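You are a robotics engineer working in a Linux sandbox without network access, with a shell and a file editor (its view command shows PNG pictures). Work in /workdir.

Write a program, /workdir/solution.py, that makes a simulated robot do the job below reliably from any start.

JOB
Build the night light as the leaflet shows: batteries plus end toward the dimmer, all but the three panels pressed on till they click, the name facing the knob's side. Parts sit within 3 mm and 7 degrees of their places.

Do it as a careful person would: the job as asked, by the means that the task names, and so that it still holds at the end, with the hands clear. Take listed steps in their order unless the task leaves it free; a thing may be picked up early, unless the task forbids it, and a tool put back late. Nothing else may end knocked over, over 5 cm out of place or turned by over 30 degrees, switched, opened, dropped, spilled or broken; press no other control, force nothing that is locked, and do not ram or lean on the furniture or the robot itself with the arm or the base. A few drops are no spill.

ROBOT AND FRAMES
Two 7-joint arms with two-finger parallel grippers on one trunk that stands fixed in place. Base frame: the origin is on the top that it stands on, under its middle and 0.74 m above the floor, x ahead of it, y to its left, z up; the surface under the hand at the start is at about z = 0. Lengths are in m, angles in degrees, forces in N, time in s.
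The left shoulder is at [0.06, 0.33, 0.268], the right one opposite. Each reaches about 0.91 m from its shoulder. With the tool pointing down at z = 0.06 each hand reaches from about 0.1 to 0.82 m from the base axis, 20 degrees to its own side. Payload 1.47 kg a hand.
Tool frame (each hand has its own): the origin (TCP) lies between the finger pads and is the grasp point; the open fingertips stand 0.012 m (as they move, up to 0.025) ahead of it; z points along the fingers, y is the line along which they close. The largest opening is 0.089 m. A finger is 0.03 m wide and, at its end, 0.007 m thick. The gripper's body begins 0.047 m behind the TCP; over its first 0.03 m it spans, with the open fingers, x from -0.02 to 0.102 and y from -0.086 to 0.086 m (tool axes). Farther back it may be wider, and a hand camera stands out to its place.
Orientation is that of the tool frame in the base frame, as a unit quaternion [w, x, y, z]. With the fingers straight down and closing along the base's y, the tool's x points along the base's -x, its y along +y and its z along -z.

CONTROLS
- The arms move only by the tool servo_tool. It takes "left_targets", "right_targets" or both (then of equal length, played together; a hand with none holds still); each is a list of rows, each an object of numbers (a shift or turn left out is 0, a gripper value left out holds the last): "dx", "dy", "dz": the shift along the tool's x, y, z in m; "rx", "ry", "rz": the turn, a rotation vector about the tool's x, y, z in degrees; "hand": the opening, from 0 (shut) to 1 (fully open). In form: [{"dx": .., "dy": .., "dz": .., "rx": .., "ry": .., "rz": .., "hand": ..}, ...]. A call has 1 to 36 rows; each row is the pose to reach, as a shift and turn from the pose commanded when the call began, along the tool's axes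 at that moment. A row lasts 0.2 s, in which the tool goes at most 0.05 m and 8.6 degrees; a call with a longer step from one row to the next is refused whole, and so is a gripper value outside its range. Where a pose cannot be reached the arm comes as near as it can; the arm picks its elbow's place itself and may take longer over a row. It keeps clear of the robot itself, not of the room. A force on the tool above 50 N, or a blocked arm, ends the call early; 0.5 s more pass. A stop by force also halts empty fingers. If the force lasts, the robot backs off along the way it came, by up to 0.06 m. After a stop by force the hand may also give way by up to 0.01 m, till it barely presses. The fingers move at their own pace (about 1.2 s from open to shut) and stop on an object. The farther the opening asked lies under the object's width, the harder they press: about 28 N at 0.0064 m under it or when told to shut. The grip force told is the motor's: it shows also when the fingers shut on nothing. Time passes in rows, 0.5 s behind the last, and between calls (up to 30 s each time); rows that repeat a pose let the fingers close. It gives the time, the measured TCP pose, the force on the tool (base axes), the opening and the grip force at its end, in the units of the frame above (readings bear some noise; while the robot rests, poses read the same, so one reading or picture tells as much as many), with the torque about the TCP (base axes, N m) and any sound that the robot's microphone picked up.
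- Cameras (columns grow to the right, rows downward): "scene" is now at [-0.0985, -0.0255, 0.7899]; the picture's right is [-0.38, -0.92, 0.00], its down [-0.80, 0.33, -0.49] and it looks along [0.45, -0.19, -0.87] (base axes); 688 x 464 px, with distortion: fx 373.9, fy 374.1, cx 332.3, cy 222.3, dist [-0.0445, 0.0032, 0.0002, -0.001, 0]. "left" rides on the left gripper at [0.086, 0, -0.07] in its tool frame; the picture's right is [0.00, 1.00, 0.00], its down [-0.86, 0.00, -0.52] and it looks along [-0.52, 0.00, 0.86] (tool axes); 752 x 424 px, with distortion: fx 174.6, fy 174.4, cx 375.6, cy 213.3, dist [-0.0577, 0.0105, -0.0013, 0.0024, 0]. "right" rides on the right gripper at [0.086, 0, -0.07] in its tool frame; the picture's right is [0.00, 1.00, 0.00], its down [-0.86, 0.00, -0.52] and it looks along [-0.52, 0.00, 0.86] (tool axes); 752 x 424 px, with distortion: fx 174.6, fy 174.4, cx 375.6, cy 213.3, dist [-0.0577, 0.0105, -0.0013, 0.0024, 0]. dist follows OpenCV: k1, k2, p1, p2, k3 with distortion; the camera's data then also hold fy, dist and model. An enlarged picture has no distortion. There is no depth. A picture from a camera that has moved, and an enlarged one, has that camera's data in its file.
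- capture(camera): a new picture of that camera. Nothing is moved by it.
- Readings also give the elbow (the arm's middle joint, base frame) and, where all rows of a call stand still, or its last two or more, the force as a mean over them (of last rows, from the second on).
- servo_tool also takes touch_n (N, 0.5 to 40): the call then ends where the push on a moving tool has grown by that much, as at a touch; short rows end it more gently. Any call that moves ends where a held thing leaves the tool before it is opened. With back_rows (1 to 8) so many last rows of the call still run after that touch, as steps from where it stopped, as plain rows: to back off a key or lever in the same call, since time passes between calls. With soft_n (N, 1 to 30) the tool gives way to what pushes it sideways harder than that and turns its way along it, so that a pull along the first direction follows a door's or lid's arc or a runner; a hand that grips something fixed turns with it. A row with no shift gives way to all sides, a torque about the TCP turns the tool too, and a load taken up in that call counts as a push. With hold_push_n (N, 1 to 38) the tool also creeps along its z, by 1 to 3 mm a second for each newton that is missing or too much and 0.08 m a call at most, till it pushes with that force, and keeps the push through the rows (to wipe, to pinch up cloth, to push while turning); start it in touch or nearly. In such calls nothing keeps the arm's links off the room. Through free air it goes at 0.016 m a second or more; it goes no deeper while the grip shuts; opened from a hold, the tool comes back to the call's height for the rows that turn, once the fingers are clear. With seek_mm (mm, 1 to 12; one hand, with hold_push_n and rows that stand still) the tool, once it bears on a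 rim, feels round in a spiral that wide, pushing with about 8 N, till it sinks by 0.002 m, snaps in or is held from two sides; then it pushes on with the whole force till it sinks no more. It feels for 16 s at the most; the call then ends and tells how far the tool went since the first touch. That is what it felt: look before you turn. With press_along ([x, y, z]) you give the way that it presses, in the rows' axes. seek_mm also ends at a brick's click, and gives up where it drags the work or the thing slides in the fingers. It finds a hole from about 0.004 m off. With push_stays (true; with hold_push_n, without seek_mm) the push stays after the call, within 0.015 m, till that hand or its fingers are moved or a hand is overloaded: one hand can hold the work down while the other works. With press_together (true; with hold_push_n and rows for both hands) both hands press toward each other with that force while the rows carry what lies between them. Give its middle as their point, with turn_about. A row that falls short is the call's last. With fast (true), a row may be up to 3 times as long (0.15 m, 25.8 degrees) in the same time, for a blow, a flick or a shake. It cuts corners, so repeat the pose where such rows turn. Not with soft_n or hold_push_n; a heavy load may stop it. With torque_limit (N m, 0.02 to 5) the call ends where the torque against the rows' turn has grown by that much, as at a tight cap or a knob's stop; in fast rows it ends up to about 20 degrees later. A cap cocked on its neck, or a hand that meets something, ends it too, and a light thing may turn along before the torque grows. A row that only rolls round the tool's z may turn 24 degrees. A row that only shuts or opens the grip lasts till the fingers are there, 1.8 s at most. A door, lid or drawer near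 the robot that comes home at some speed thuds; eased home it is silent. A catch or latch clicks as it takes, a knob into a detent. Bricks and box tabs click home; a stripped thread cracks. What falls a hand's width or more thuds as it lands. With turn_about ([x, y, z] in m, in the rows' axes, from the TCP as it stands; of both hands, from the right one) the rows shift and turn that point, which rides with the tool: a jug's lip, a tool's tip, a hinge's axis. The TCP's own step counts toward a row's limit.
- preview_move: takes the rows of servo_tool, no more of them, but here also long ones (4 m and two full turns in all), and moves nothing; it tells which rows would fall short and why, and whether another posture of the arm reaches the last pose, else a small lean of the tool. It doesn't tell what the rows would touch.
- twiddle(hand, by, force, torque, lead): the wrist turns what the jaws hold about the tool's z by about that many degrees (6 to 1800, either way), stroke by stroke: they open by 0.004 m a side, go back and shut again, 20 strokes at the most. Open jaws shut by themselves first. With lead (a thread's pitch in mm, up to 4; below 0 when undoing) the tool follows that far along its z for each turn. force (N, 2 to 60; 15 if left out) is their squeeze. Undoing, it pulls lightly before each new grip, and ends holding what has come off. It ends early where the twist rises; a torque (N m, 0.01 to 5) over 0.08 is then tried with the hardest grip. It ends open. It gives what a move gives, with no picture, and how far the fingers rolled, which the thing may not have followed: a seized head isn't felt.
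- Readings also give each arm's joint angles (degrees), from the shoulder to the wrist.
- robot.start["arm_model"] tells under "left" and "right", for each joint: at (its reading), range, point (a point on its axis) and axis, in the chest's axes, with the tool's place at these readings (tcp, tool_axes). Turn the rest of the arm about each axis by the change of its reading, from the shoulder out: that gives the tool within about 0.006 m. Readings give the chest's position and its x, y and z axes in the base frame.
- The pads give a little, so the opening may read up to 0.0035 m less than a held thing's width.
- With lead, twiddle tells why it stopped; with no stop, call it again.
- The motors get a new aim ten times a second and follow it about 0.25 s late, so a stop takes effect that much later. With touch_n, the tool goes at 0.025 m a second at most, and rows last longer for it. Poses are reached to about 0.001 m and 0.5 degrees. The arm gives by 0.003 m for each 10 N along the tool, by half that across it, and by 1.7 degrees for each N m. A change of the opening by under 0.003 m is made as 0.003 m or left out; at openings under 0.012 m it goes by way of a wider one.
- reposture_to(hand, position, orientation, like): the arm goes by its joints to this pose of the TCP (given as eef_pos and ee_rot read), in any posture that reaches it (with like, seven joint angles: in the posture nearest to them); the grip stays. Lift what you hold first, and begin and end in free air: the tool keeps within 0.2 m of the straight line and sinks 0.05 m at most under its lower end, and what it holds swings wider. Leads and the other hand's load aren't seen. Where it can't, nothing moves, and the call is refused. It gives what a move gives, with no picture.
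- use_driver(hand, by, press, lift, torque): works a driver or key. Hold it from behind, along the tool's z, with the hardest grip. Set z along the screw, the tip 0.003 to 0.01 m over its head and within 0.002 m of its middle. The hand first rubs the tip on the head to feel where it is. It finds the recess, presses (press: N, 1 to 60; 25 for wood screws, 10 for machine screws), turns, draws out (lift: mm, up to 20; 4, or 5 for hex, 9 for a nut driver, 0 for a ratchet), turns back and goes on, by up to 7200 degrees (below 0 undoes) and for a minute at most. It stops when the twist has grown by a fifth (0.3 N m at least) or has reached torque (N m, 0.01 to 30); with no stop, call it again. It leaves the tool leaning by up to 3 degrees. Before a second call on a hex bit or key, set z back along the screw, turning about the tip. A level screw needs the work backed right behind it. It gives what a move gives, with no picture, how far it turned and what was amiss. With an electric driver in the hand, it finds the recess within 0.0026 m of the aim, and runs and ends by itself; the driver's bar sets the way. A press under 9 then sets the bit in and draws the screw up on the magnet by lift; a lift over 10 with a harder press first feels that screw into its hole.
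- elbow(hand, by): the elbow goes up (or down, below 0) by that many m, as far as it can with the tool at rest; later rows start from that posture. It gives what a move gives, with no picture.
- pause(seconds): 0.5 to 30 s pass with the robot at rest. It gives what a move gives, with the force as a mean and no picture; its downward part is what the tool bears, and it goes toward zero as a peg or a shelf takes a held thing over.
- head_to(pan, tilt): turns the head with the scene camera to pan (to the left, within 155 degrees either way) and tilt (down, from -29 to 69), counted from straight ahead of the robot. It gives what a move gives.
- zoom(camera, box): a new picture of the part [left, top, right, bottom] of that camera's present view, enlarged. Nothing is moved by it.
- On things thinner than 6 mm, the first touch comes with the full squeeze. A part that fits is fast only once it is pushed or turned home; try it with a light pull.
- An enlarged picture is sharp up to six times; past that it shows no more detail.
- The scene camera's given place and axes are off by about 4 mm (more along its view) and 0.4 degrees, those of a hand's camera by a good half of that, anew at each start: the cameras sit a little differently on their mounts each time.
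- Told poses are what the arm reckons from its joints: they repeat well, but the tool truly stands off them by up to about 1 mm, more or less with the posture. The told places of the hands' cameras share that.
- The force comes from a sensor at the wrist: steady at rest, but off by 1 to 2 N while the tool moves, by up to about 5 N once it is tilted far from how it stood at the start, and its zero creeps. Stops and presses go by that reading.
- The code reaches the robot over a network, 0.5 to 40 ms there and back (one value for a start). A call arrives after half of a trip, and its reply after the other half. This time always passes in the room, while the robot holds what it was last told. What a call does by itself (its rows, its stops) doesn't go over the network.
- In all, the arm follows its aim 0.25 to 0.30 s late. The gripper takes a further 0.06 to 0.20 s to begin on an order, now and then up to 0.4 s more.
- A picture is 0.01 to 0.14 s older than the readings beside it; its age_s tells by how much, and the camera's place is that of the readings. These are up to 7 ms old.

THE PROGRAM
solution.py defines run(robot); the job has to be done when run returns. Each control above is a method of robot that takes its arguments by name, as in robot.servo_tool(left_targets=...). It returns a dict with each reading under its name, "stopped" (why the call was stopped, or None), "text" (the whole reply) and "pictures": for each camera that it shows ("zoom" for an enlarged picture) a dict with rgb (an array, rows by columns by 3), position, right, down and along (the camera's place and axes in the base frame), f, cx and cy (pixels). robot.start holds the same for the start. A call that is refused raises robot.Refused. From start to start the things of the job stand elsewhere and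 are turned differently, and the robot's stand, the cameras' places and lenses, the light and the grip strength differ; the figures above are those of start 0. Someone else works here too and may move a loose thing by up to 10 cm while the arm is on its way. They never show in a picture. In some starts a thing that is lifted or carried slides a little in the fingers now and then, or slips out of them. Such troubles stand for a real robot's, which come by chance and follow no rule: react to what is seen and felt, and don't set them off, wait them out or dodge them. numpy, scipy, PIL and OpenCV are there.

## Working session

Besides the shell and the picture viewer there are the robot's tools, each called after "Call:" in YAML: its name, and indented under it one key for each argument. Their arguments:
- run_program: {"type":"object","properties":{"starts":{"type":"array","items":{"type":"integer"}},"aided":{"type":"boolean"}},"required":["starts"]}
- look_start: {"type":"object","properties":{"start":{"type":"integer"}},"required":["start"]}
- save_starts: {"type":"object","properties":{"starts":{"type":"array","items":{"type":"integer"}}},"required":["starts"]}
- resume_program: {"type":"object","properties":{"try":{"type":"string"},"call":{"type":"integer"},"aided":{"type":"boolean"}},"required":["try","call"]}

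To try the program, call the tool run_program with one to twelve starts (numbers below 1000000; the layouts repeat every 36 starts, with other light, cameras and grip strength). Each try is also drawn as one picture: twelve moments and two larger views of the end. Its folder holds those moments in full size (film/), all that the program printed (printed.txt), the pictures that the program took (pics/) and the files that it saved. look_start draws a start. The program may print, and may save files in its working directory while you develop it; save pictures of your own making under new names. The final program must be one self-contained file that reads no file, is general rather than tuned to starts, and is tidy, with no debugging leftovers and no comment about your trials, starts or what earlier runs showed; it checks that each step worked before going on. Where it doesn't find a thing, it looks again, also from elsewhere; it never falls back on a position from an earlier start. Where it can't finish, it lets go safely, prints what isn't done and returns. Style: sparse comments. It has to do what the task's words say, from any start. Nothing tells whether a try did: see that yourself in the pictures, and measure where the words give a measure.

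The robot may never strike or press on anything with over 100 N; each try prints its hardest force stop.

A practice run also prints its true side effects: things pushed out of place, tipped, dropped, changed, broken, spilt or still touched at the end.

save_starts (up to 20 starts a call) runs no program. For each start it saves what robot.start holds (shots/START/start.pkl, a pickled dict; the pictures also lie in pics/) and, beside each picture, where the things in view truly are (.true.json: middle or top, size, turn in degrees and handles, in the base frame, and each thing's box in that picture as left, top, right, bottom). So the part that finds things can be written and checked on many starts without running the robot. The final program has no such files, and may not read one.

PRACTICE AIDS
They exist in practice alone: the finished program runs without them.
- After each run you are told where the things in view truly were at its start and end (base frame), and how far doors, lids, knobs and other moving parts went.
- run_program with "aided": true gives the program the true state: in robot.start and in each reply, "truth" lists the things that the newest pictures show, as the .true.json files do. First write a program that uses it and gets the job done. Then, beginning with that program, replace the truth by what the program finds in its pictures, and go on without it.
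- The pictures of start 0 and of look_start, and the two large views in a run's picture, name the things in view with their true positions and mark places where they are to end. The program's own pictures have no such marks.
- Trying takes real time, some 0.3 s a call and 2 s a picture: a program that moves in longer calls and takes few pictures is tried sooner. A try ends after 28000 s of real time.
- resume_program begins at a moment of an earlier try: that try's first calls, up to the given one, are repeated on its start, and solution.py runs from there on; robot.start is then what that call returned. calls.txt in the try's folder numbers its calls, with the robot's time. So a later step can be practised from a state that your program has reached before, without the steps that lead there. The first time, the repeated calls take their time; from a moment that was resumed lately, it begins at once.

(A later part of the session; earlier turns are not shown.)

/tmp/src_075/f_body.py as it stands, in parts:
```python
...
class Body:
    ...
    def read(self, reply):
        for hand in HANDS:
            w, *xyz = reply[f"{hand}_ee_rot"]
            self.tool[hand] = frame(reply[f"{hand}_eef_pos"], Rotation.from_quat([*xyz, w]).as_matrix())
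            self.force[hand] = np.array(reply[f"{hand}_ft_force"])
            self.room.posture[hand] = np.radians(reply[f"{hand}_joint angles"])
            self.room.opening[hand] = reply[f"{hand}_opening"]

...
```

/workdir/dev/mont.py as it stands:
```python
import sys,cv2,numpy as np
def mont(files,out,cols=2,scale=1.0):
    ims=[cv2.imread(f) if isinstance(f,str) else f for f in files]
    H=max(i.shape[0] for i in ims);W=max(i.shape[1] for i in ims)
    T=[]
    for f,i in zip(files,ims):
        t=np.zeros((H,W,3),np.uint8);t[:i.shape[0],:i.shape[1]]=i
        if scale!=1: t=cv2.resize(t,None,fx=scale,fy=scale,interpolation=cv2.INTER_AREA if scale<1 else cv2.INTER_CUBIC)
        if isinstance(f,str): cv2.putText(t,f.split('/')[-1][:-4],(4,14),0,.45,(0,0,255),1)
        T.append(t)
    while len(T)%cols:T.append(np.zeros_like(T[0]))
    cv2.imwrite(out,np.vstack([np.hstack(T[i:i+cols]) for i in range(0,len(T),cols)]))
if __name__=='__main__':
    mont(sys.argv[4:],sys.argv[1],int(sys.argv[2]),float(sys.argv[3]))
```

View /workdir/pics/m.png

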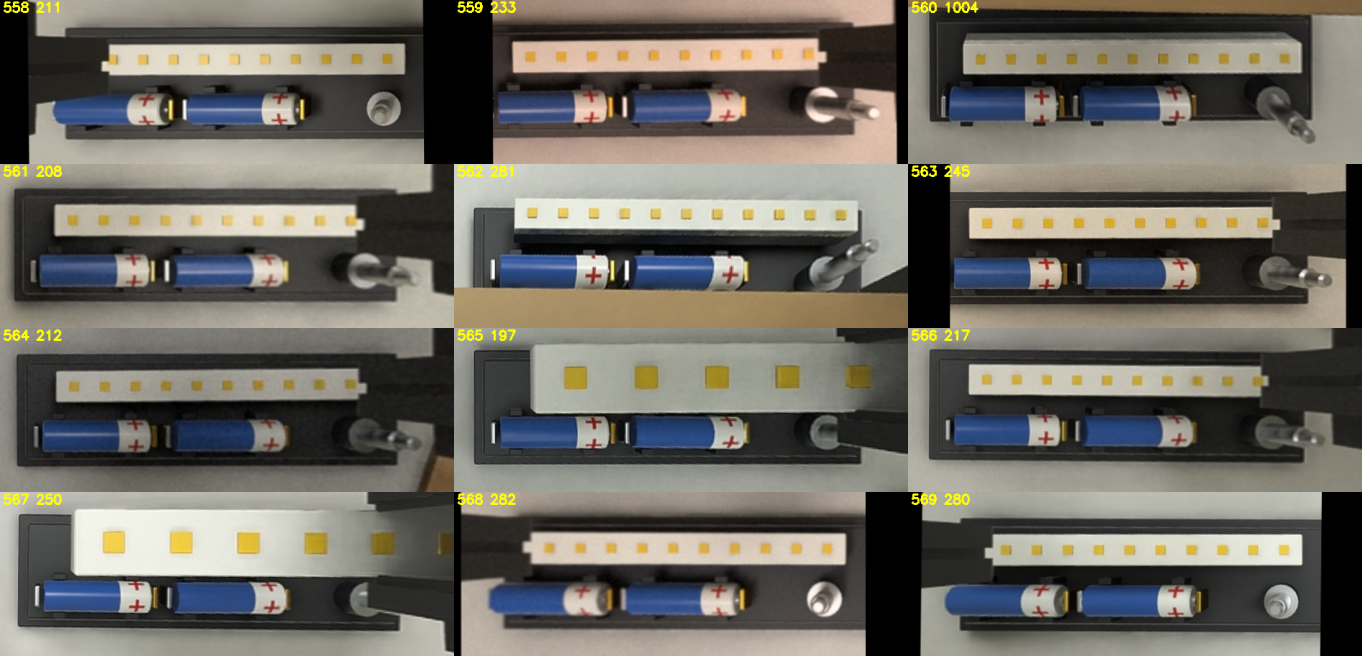

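View /workdir/runs/075_start560/film.png

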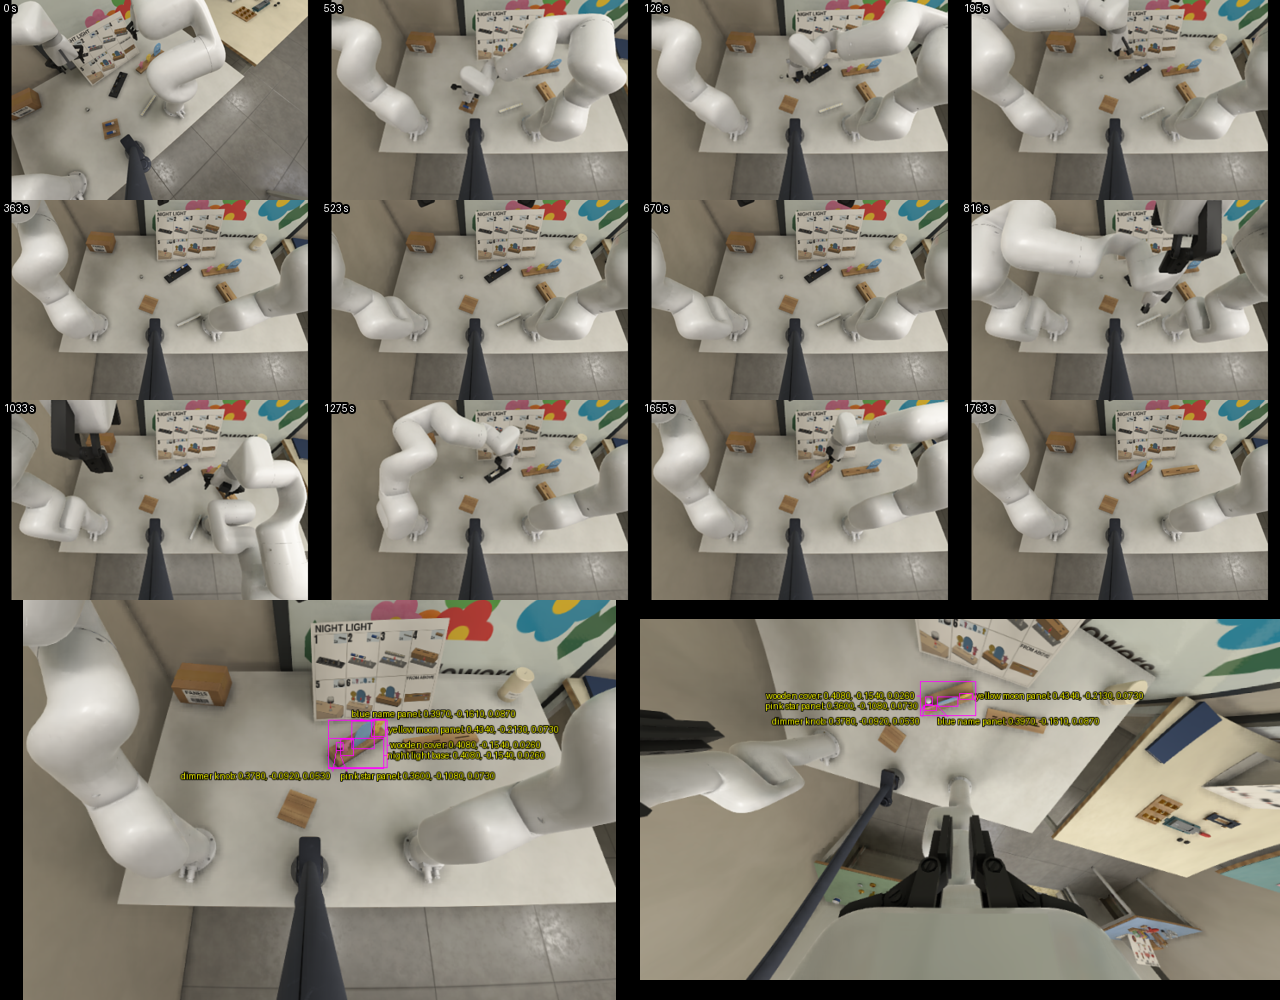

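View /workdir/runs/075_start564/film.png

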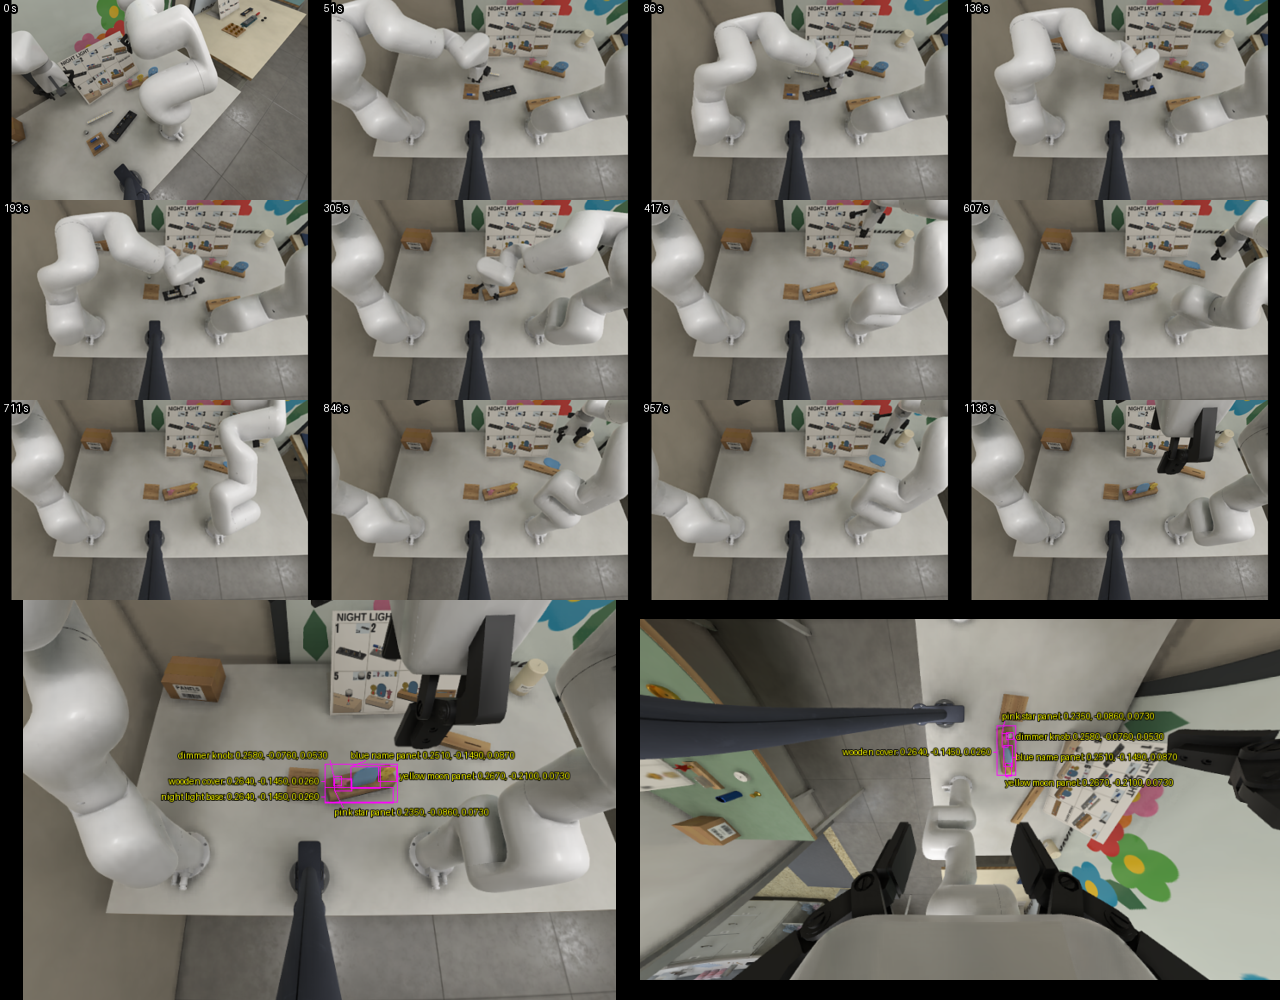

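```bash
cd /workdir; grep -n -E '^\s*#|"""' solution.py | grep -i -E "trial|start [0-9]|run [0-9]|earlier run|debug|todo|tuned|practice|truth" ; grep -n "print(" solution.py; grep -c -E '^\s*#' solution.py
```

```text
2350:            print(f"The {name} is pressed fully down, but no click was heard.")
2440:                print(f"Trouble: {trouble}.")
2466:            print(f"Trouble: {trouble}.")
2468:    print(f"Not done: {', '.join(undone)}." if undone else "The night light is built.")
45
```

Call:
run_program:
  starts: [582,583,584,585,586,587,588,589,590,591,592,593]

```text
start 582: the program ran to its end; ended at 621 s after 571 calls; force stops 0; side effects: none; picture: runs/076_start582/film.png
truly, at the start (base frame, m): night light base middle [0.393, -0.121, 0.026], turned -82.0 degrees; yellow moon panel middle [0.406, -0.432, 0.046], turned -80.0 degrees; blue name panel middle [0.423, -0.526, 0.06], turned -80.0 degrees; pink star panel middle [0.394, -0.358, 0.046], turned -80.0 degrees; battery middle [0.242, -0.079, 0.013], turned -98.0 degrees; battery middle [0.292, -0.086, 0.013], turned -98.0 degrees; white light strip middle [0.276, -0.232, 0.007], turned 67.0 degrees; wooden cover middle [0.217, -0.429, 0.018], turned 104.0 degrees; dimmer knob middle [0.29, 0.074, 0.009], turned 152.0 degrees; leaflet middle [0.596, -0.106, 0.133], turned -90.0 degrees; panel stand middle [0.41, -0.452, 0.009], turned -80.0 degrees; battery board middle [0.266, -0.082, 0.005], turned -98.0 degrees; pillar candle middle [0.65, -0.75, 0.055], turned -83.0 degrees; stock carton middle [0.65, 0.39, 0.04], turned -97.0 degrees
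truly, at the end (base frame, m): night light base middle [0.391, -0.12, 0.026], turned -81.0 degrees; yellow moon panel middle [0.395, -0.055, 0.073], turned -81.0 degrees; blue name panel middle [0.404, -0.118, 0.087], turned -81.0 degrees; pink star panel middle [0.414, -0.181, 0.073], turned -81.0 degrees; wooden cover middle [0.391, -0.12, 0.026], turned -81.0 degrees; dimmer knob middle [0.391, -0.189, 0.053], turned 137.0 degrees
The night light is built.

start 583: the program ran to its end; ended at 726 s after 615 calls; force stops 0; side effects: none; picture: runs/076_start583/film.png
truly, at the start (base frame, m): night light base middle [0.229, -0.222, 0.026], turned -69.0 degrees; yellow moon panel middle [0.351, -0.316, 0.046], turned -93.0 degrees; blue name panel middle [0.347, -0.411, 0.06], turned -93.0 degrees; pink star panel middle [0.354, -0.241, 0.046], turned -93.0 degrees; battery middle [0.122, 0.029, 0.013], turned -91.0 degrees; battery middle [0.172, 0.028, 0.013], turned -91.0 degrees; white light strip middle [0.32, 0.061, 0.007], turned -67.0 degrees; wooden cover middle [0.196, -0.462, 0.018], turned -53.0 degrees; dimmer knob middle [0.307, -0.071, 0.009], turned -97.0 degrees; panel stand middle [0.35, -0.336, 0.009], turned -93.0 degrees; leaflet middle [0.509, -0.263, 0.133], turned -91.0 degrees; battery board middle [0.146, 0.029, 0.005], turned -91.0 degrees; pillar candle middle [0.6, -0.75, 0.055], turned -83.0 degrees
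truly, at the end (base frame, m): night light base middle [0.229, -0.221, 0.026], turned -69.0 degrees; yellow moon panel middle [0.218, -0.157, 0.073], turned -69.0 degrees; blue name panel middle [0.241, -0.216, 0.087], turned -69.0 degrees; pink star panel middle [0.264, -0.277, 0.073], turned -69.0 degrees; battery middle [0.197, -0.17, 0.024], turned -69.0 degrees; white light strip middle [0.241, -0.217, 0.024], turned -69.0 degrees; wooden cover middle [0.229, -0.221, 0.026], turned -69.0 degrees; dimmer knob middle [0.243, -0.289, 0.053], turned -141.0 degrees
Trouble: stopped in row 5 (right hand): the held thing left the tool; the commanded pose is now the measured one.
The night light is built.

start 584: the program ran to its end; ended at 666 s after 584 calls; force stops 0; side effects: none; picture: runs/076_start584/film.png
truly, at the start (base frame, m): night light base middle [0.369, -0.09, 0.026], turned 11.0 degrees; yellow moon panel middle [0.428, -0.327, 0.046], turned -90.0 degrees; blue name panel middle [0.428, -0.422, 0.06], turned -90.0 degrees; pink star panel middle [0.429, -0.252, 0.046], turned -90.0 degrees; battery middle [0.153, 0.082, 0.013], turned -89.0 degrees; battery middle [0.203, 0.083, 0.013], turned -89.0 degrees; white light strip middle [0.382, 0.062, 0.007], turned 139.0 degrees; wooden cover middle [0.13, -0.143, 0.018], turned -44.0 degrees; dimmer knob middle [0.292, 0.199, 0.009], turned 26.0 degrees; panel stand middle [0.428, -0.347, 0.009], turned -90.0 degrees; leaflet middle [0.626, -0.107, 0.133], turned -95.0 degrees; battery board middle [0.177, 0.082, 0.005], turned -89.0 degrees
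truly, at the end (base frame, m): night light base middle [0.368, -0.092, 0.026], turned 11.0 degrees; yellow moon panel middle [0.303, -0.091, 0.073], turned 11.0 degrees; blue name panel middle [0.365, -0.079, 0.087], turned 11.0 degrees; pink star panel middle [0.428, -0.067, 0.073], turned 11.0 degrees; battery middle [0.311, -0.114, 0.024], turned 11.0 degrees; battery middle [0.372, -0.102, 0.024], turned 11.0 degrees; white light strip middle [0.365, -0.079, 0.024], turned -169.0 degrees; wooden cover middle [0.368, -0.092, 0.026], turned 11.0 degrees; dimmer knob middle [0.437, -0.089, 0.053], turned 2.0 degrees
Trouble: the cover is not seen well from near.
Trouble: the cover lies differently.
The night light is built.

start 585: the program ran to its end; ended at 621 s after 540 calls; force stops 0; side effects: none; picture: runs/076_start585/film.png
truly, at the start (base frame, m): night light base middle [0.253, -0.063, 0.026], turned 12.0 degrees; yellow moon panel middle [0.346, -0.349, 0.046], turned -98.0 degrees; blue name panel middle [0.333, -0.443, 0.06], turned -98.0 degrees; pink star panel middle [0.356, -0.275, 0.046], turned -98.0 degrees; battery middle [0.148, 0.063, 0.013], turned -98.0 degrees; battery middle [0.198, 0.056, 0.013], turned -98.0 degrees; white light strip middle [0.171, 0.233, 0.007], turned -134.0 degrees; wooden cover middle [0.209, -0.246, 0.018], turned 79.0 degrees; dimmer knob middle [0.413, 0.037, 0.009], turned 10.0 degrees; leaflet middle [0.554, -0.061, 0.133], turned -89.0 degrees; panel stand middle [0.343, -0.369, 0.009], turned -98.0 degrees; battery board middle [0.172, 0.06, 0.005], turned -98.0 degrees
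truly, at the end (base frame, m): night light base middle [0.251, -0.064, 0.026], turned 12.0 degrees; yellow moon panel middle [0.185, -0.065, 0.073], turned 12.0 degrees; blue name panel middle [0.248, -0.051, 0.087], turned 12.0 degrees; pink star panel middle [0.31, -0.038, 0.073], turned 12.0 degrees; battery middle [0.195, -0.087, 0.024], turned 12.0 degrees; battery middle [0.255, -0.074, 0.024], turned 12.0 degrees; white light strip middle [0.248, -0.051, 0.024], turned -168.0 degrees; wooden cover middle [0.251, -0.064, 0.026], turned 12.0 degrees; dimmer knob middle [0.32, -0.06, 0.053], turned 176.0 degrees
The night light is built.

start 586: the program ran to its end; ended at 819 s after 672 calls; force stops 0; side effects: none; picture: runs/076_start586/film.png
truly, at the start (base frame, m): night light base middle [0.204, -0.263, 0.026], turned -102.0 degrees; yellow moon panel middle [0.346, -0.493, 0.046], turned -95.0 degrees; blue name panel middle [0.338, -0.587, 0.06], turned -95.0 degrees; pink star panel middle [0.353, -0.418, 0.046], turned -95.0 degrees; battery middle [0.252, -0.095, 0.013], turned -72.0 degrees; battery middle [0.3, -0.079, 0.013], turned -72.0 degrees; white light strip middle [0.368, -0.263, 0.007], turned 99.0 degrees; wooden cover middle [0.16, -0.487, 0.018], turned -41.0 degrees; dimmer knob middle [0.276, 0.01, 0.009], turned 57.0 degrees; panel stand middle [0.345, -0.513, 0.009], turned -95.0 degrees; battery board middle [0.275, -0.088, 0.005], turned -72.0 degrees; leaflet middle [0.609, -0.299, 0.133], turned -98.0 degrees
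truly, at the end (base frame, m): night light base middle [0.203, -0.263, 0.026], turned -102.0 degrees; yellow moon panel middle [0.229, -0.204, 0.073], turned -102.0 degrees; blue name panel middle [0.216, -0.266, 0.087], turned -102.0 degrees; pink star panel middle [0.202, -0.329, 0.073], turned -102.0 degrees; battery middle [0.192, -0.263, 0.025], turned -102.0 degrees; battery middle [0.205, -0.202, 0.024], turned -103.0 degrees; white light strip middle [0.216, -0.266, 0.024], turned 78.0 degrees; wooden cover middle [0.203, -0.263, 0.026], turned -102.0 degrees; dimmer knob middle [0.178, -0.327, 0.053], turned 101.0 degrees
Trouble: the knob is not seen well from near.
Trouble: the knob lies differently.
The night light is built.

start 587: the program ran to its end; ended at 622 s after 562 calls; force stops 0; side effects: none; picture: runs/076_start587/film.png
truly, at the start (base frame, m): night light base middle [0.305, -0.246, 0.026], turned -85.0 degrees; yellow moon panel middle [0.406, -0.34, 0.046], turned -97.0 degrees; blue name panel middle [0.394, -0.434, 0.06], turned -97.0 degrees; pink star panel middle [0.415, -0.265, 0.046], turned -97.0 degrees; battery middle [0.313, -0.046, 0.013], turned -79.0 degrees; battery middle [0.362, -0.037, 0.013], turned -79.0 degrees; white light strip middle [0.474, -0.1, 0.007], turned -94.0 degrees; wooden cover middle [0.205, -0.457, 0.018], turned -49.0 degrees; dimmer knob middle [0.208, -0.171, 0.009], turned 37.0 degrees; leaflet middle [0.642, -0.14, 0.133], turned -90.0 degrees; battery board middle [0.336, -0.042, 0.005], turned -79.0 degrees; panel stand middle [0.403, -0.36, 0.009], turned -97.0 degrees; pillar candle middle [0.65, -0.75, 0.055], turned -83.0 degrees
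truly, at the end (base frame, m): night light base middle [0.304, -0.245, 0.026], turned -85.0 degrees; yellow moon panel middle [0.312, -0.18, 0.073], turned -85.0 degrees; blue name panel middle [0.318, -0.243, 0.087], turned -85.0 degrees; pink star panel middle [0.323, -0.307, 0.073], turned -85.0 degrees; battery middle [0.294, -0.248, 0.024], turned -85.0 degrees; battery middle [0.288, -0.186, 0.024], turned -85.0 degrees; white light strip middle [0.317, -0.244, 0.024], turned -85.0 degrees; wooden cover middle [0.304, -0.245, 0.026], turned -85.0 degrees; dimmer knob middle [0.3, -0.314, 0.053], turned 12.0 degrees
The night light is built.

start 588: the program ran to its end; ended at 876 s after 713 calls; force stops 0; side effects: none; picture: runs/076_start588/film.png
truly, at the start (base frame, m): night light base middle [0.124, -0.172, 0.026], turned -88.0 degrees; yellow moon panel middle [0.311, -0.351, 0.046], turned -109.0 degrees; blue name panel middle [0.28, -0.441, 0.06], turned -109.0 degrees; pink star panel middle [0.336, -0.281, 0.046], turned -109.0 degrees; battery middle [0.226, 0.019, 0.013], turned -91.0 degrees; battery middle [0.276, 0.018, 0.013], turned -91.0 degrees; white light strip middle [0.431, 0.153, 0.007], turned 72.0 degrees; wooden cover middle [0.303, -0.143, 0.018], turned -169.0 degrees; dimmer knob middle [0.148, 0.145, 0.009], turned 163.0 degrees; leaflet middle [0.591, -0.218, 0.133], turned -90.0 degrees; panel stand middle [0.305, -0.37, 0.009], turned -109.0 degrees; battery board middle [0.25, 0.018, 0.005], turned -91.0 degrees
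truly, at the end (base frame, m): night light base middle [0.134, -0.155, 0.026], turned -88.0 degrees; yellow moon panel middle [0.146, -0.09, 0.073], turned -88.0 degrees; blue name panel middle [0.148, -0.154, 0.087], turned -89.0 degrees; pink star panel middle [0.149, -0.218, 0.073], turned -89.0 degrees; battery middle [0.123, -0.157, 0.024], turned -88.0 degrees; battery middle [0.122, -0.095, 0.024], turned -88.0 degrees; white light strip middle [0.147, -0.154, 0.024], turned -88.0 degrees; wooden cover middle [0.134, -0.155, 0.026], turned -88.0 degrees; dimmer knob middle [0.125, -0.223, 0.053], turned -45.0 degrees
Trouble: the strip is not seen well from near.
Trouble: the strip lies differently.
Trouble: stopped (left hand): the held thing left the tool; the commanded pose is now the measured one.
The night light is built.

start 589: the program ran to its end; ended at 649 s after 580 calls; force stops 0; side effects: none; picture: runs/076_start589/film.png
truly, at the start (base frame, m): night light base middle [0.237, -0.179, 0.026], turned 143.0 degrees; yellow moon panel middle [0.416, -0.13, 0.046], turned -55.0 degrees; blue name panel middle [0.47, -0.208, 0.06], turned -55.0 degrees; pink star panel middle [0.374, -0.068, 0.046], turned -55.0 degrees; battery middle [0.138, -0.033, 0.013], turned -52.0 degrees; battery middle [0.177, -0.002, 0.013], turned -52.0 degrees; white light strip middle [0.277, 0.029, 0.007], turned 110.0 degrees; wooden cover middle [0.347, -0.389, 0.018], turned -82.0 degrees; dimmer knob middle [0.134, -0.248, 0.009], turned -125.0 degrees; leaflet middle [0.575, 0.032, 0.133], turned -47.0 degrees; panel stand middle [0.427, -0.146, 0.009], turned -55.0 degrees; battery board middle [0.156, -0.018, 0.005], turned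 -52.0 degrees
truly, at the end (base frame, m): night light base middle [0.237, -0.179, 0.026], turned 143.0 degrees; yellow moon panel middle [0.28, -0.228, 0.073], turned 143.0 degrees; blue name panel middle [0.229, -0.19, 0.087], turned 143.0 degrees; pink star panel middle [0.178, -0.151, 0.073], turned 143.0 degrees; white light strip middle [0.229, -0.19, 0.024], turned 143.0 degrees; wooden cover middle [0.237, -0.179, 0.026], turned 143.0 degrees; dimmer knob middle [0.189, -0.129, 0.053], turned 167.0 degrees
The night light is built.

start 590: the program ran to its end; ended at 720 s after 621 calls; force stops 0; side effects: none; picture: runs/076_start590/film.png
truly, at the start (base frame, m): night light base middle [0.314, -0.037, 0.026], turned -4.0 degrees; yellow moon panel middle [0.341, -0.204, 0.046], turned -81.0 degrees; blue name panel middle [0.356, -0.298, 0.06], turned -81.0 degrees; pink star panel middle [0.33, -0.13, 0.046], turned -81.0 degrees; battery middle [0.083, 0.165, 0.013], turned -74.0 degrees; battery middle [0.131, 0.179, 0.013], turned -74.0 degrees; white light strip middle [0.226, 0.338, 0.007], turned -72.0 degrees; wooden cover middle [0.079, -0.124, 0.018], turned 14.0 degrees; dimmer knob middle [0.339, 0.154, 0.009], turned -143.0 degrees; leaflet middle [0.539, 0.034, 0.133], turned -93.0 degrees; panel stand middle [0.344, -0.224, 0.009], turned -81.0 degrees; battery board middle [0.106, 0.171, 0.005], turned -74.0 degrees; stock carton middle [0.6, 0.54, 0.04], turned -97.0 degrees
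truly, at the end (base frame, m): night light base middle [0.311, -0.039, 0.026], turned -4.0 degrees; yellow moon panel middle [0.248, -0.021, 0.073], turned -4.0 degrees; blue name panel middle [0.312, -0.026, 0.087], turned -4.0 degrees; pink star panel middle [0.375, -0.03, 0.073], turned -4.0 degrees; white light strip middle [0.312, -0.026, 0.024], turned -4.0 degrees; wooden cover middle [0.311, -0.039, 0.026], turned -4.0 degrees; dimmer knob middle [0.378, -0.055, 0.053], turned 178.0 degrees
Trouble: stopped (right hand): the held thing left the tool; the commanded pose is now the measured one.
The night light is built.

start 591: the program ran to its end; ended at 911 s after 824 calls; force stops 0; side effects: none; picture: runs/076_start591/film.png
truly, at the start (base frame, m): night light base middle [0.329, -0.105, 0.026], turned 179.0 degrees; yellow moon panel middle [0.421, -0.421, 0.046], turned -93.0 degrees; blue name panel middle [0.417, -0.515, 0.06], turned -93.0 degrees; pink star panel middle [0.425, -0.346, 0.046], turned -93.0 degrees; battery middle [0.209, 0.031, 0.013], turned -108.0 degrees; battery middle [0.257, 0.015, 0.013], turned -108.0 degrees; white light strip middle [0.214, 0.197, 0.007], turned -74.0 degrees; wooden cover middle [0.206, -0.266, 0.018], turned -49.0 degrees; dimmer knob middle [0.344, 0.143, 0.009], turned 1.0 degrees; leaflet middle [0.6, -0.113, 0.133], turned -96.0 degrees; panel stand middle [0.42, -0.441, 0.009], turned -93.0 degrees; battery board middle [0.232, 0.023, 0.005], turned -108.0 degrees; stock carton middle [0.65, 0.39, 0.04], turned -97.0 degrees
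truly, at the end (base frame, m): night light base middle [0.328, -0.105, 0.026], turned 179.0 degrees; yellow moon panel middle [0.391, -0.12, 0.073], turned 178.0 degrees; blue name panel middle [0.328, -0.118, 0.087], turned 178.0 degrees; pink star panel middle [0.263, -0.117, 0.073], turned 179.0 degrees; battery middle [0.388, -0.096, 0.024], turned 178.0 degrees; white light strip middle [0.327, -0.118, 0.024], turned -1.0 degrees; wooden cover middle [0.328, -0.105, 0.026], turned 178.0 degrees; dimmer knob middle [0.26, -0.093, 0.053], turned -27.0 degrees
Trouble: the cover has not gone in.
Trouble: the cover has not gone in.
The night light is built.

start 592: the program ran to its end; ended at 667 s after 575 calls; force stops 0; side effects: none; picture: runs/076_start592/film.png
truly, at the start (base frame, m): night light base middle [0.201, -0.081, 0.026], turned 20.0 degrees; yellow moon panel middle [0.368, -0.271, 0.046], turned -91.0 degrees; blue name panel middle [0.366, -0.366, 0.06], turned -91.0 degrees; pink star panel middle [0.37, -0.196, 0.046], turned -91.0 degrees; battery middle [0.143, 0.08, 0.013], turned -58.0 degrees; battery middle [0.186, 0.107, 0.013], turned -58.0 degrees; white light strip middle [0.348, 0.104, 0.007], turned 124.0 degrees; wooden cover middle [0.195, -0.268, 0.018], turned 117.0 degrees; dimmer knob middle [0.201, 0.226, 0.009], turned -139.0 degrees; leaflet middle [0.546, -0.162, 0.133], turned -80.0 degrees; panel stand middle [0.367, -0.291, 0.009], turned -91.0 degrees; battery board middle [0.164, 0.093, 0.005], turned -58.0 degrees
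truly, at the end (base frame, m): night light base middle [0.2, -0.082, 0.026], turned 21.0 degrees; yellow moon panel middle [0.135, -0.092, 0.073], turned 20.0 degrees; blue name panel middle [0.195, -0.07, 0.087], turned 20.0 degrees; pink star panel middle [0.256, -0.048, 0.073], turned 20.0 degrees; white light strip middle [0.196, -0.07, 0.024], turned -159.0 degrees; wooden cover middle [0.2, -0.082, 0.026], turned 20.0 degrees; dimmer knob middle [0.268, -0.069, 0.053], turned -116.0 degrees
Trouble: the cover is not seen well from near.
Trouble: the cover lies differently.
The night light is built.

start 593: the program ran to its end; ended at 653 s after 565 calls; force stops 0; side effects: none; picture: runs/076_start593/film.png
truly, at the start (base frame, m): night light base middle [0.241, -0.162, 0.026], turned 139.0 degrees; yellow moon panel middle [0.485, -0.298, 0.046], turned -33.0 degrees; blue name panel middle [0.565, -0.349, 0.06], turned -33.0 degrees; pink star panel middle [0.422, -0.257, 0.046], turned -33.0 degrees; battery middle [0.173, 0.024, 0.013], turned -59.0 degrees; battery middle [0.216, 0.05, 0.013], turned -59.0 degrees; white light strip middle [0.342, -0.094, 0.007], turned -40.0 degrees; wooden cover middle [0.208, -0.395, 0.018], turned 23.0 degrees; dimmer knob middle [0.111, 0.103, 0.009], turned 178.0 degrees; leaflet middle [0.425, 0.099, 0.133], turned -53.0 degrees; panel stand middle [0.502, -0.309, 0.009], turned -33.0 degrees; battery board middle [0.193, 0.036, 0.005], turned -59.0 degrees; pillar candle middle [0.919, -0.283, 0.055], turned -38.0 degrees
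truly, at the end (base frame, m): night light base middle [0.241, -0.163, 0.026], turned 140.0 degrees; yellow moon panel middle [0.281, -0.213, 0.073], turned 140.0 degrees; blue name panel middle [0.232, -0.172, 0.087], turned 140.0 degrees; pink star panel middle [0.184, -0.131, 0.073], turned 140.0 degrees; white light strip middle [0.232, -0.173, 0.024], turned -40.0 degrees; wooden cover middle [0.241, -0.163, 0.026], turned 140.0 degrees; dimmer knob middle [0.196, -0.11, 0.053], turned -169.0 degrees
The night light is built.
```

```bash
cd /workdir; cd dev && python3 - <<'E'
import re
s=open('check075.py').read()
T='''T={582:[(.391,-.12,-81),(.395,-.055,-81),(.404,-.118,-81),(.414,-.181,-81),(.391,-.189,0),(.391,-.12,-81)],
583:[(.229,-.221,-69),(.218,-.157,-69),(.241,-.216,-69),(.264,-.277,-69),(.243,-.289,0),(.229,-.221,-69)],
584:[(.368,-.092,11),(.303,-.091,11),(.365,-.079,11),(.428,-.067,11),(.437,-.089,0),(.368,-.092,11)],
585:[(.251,-.064,12),(.185,-.065,12),(.248,-.051,12),(.31,-.038,12),(.32,-.06,0),(.251,-.064,12)],
586:[(.203,-.263,-102),(.229,-.204,-102),(.216,-.266,-102),(.202,-.329,-102),(.178,-.327,0),(.203,-.263,-102)],
587:[(.304,-.245,-85),(.312,-.18,-85),(.318,-.243,-85),(.323,-.307,-85),(.3,-.314,0),(.304,-.245,-85)],
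588:[(.134,-.155,-88),(.146,-.09,-88),(.148,-.154,-89),(.149,-.218,-89),(.125,-.223,0),(.134,-.155,-88)],
589:[(.237,-.179,143),(.28,-.228,143),(.229,-.19,143),(.178,-.151,143),(.189,-.129,0),(.237,-.179,143)],
590:[(.311,-.039,-4),(.248,-.021,-4),(.312,-.026,-4),(.375,-.03,-4),(.378,-.055,0),(.311,-.039,-4)],
591:[(.328,-.105,179),(.391,-.12,178),(.328,-.118,178),(.263,-.117,179),(.26,-.093,0),(.328,-.105,178)],
592:[(.2,-.082,21),(.135,-.092,20),(.195,-.07,20),(.256,-.048,20),(.268,-.069,0),(.2,-.082,20)],
593:[(.241,-.163,140),(.281,-.213,140),(.232,-.172,140),(.184,-.131,140),(.196,-.11,0),(.241,-.163,140)]}
'''
s=s[:s.index('T={')]+T+s[s.index('seats='):]
open('check076.py','w').write(s.replace('075_start','076_start').replace('3,.72','3,.55'))
E
OMP_NUM_THREADS=1 PYTHONPATH=.:$PYTHONPATH python3 check076.py
```

```text
582 [1.2, 0.2, 0.2, 0.3, 0.0] [0, 0, 0]
583 [0.5, 0.4, 0.9, 0.6, 0.0] [0, 0, 0]
584 [0.5, 0.6, 0.3, 0.8, 0.0] [0, 0, 0]
585 [0.8, 0.4, 0.9, 0.7, 0.0] [0, 0, 0]
586 [0.9, 0.4, 0.8, 0.2, 0.0] [0, 0, 0]
587 [0.6, 1.4, 0.8, 1.1, 0.0] [0, 0, 0]
588 [1.4, 1.1, 0.6, 0.5, 0.0] [0, -1, -1]
589 [0.3, 0.6, 0.1, 0.4, 0.0] [0, 0, 0]
590 [0.6, 0.1, 0.9, 0.3, 0.0] [0, 0, 0]
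591 [1.2, 0.2, 0.8, 0.3, 0.0] [-1, -1, 0]
592 [1.0, 0.4, 1.4, 1.2, 0.0] [-1, -1, -1]
593 [1.3, 1.2, 0.9, 0.9, 0.0] [0, 0, 0]
```

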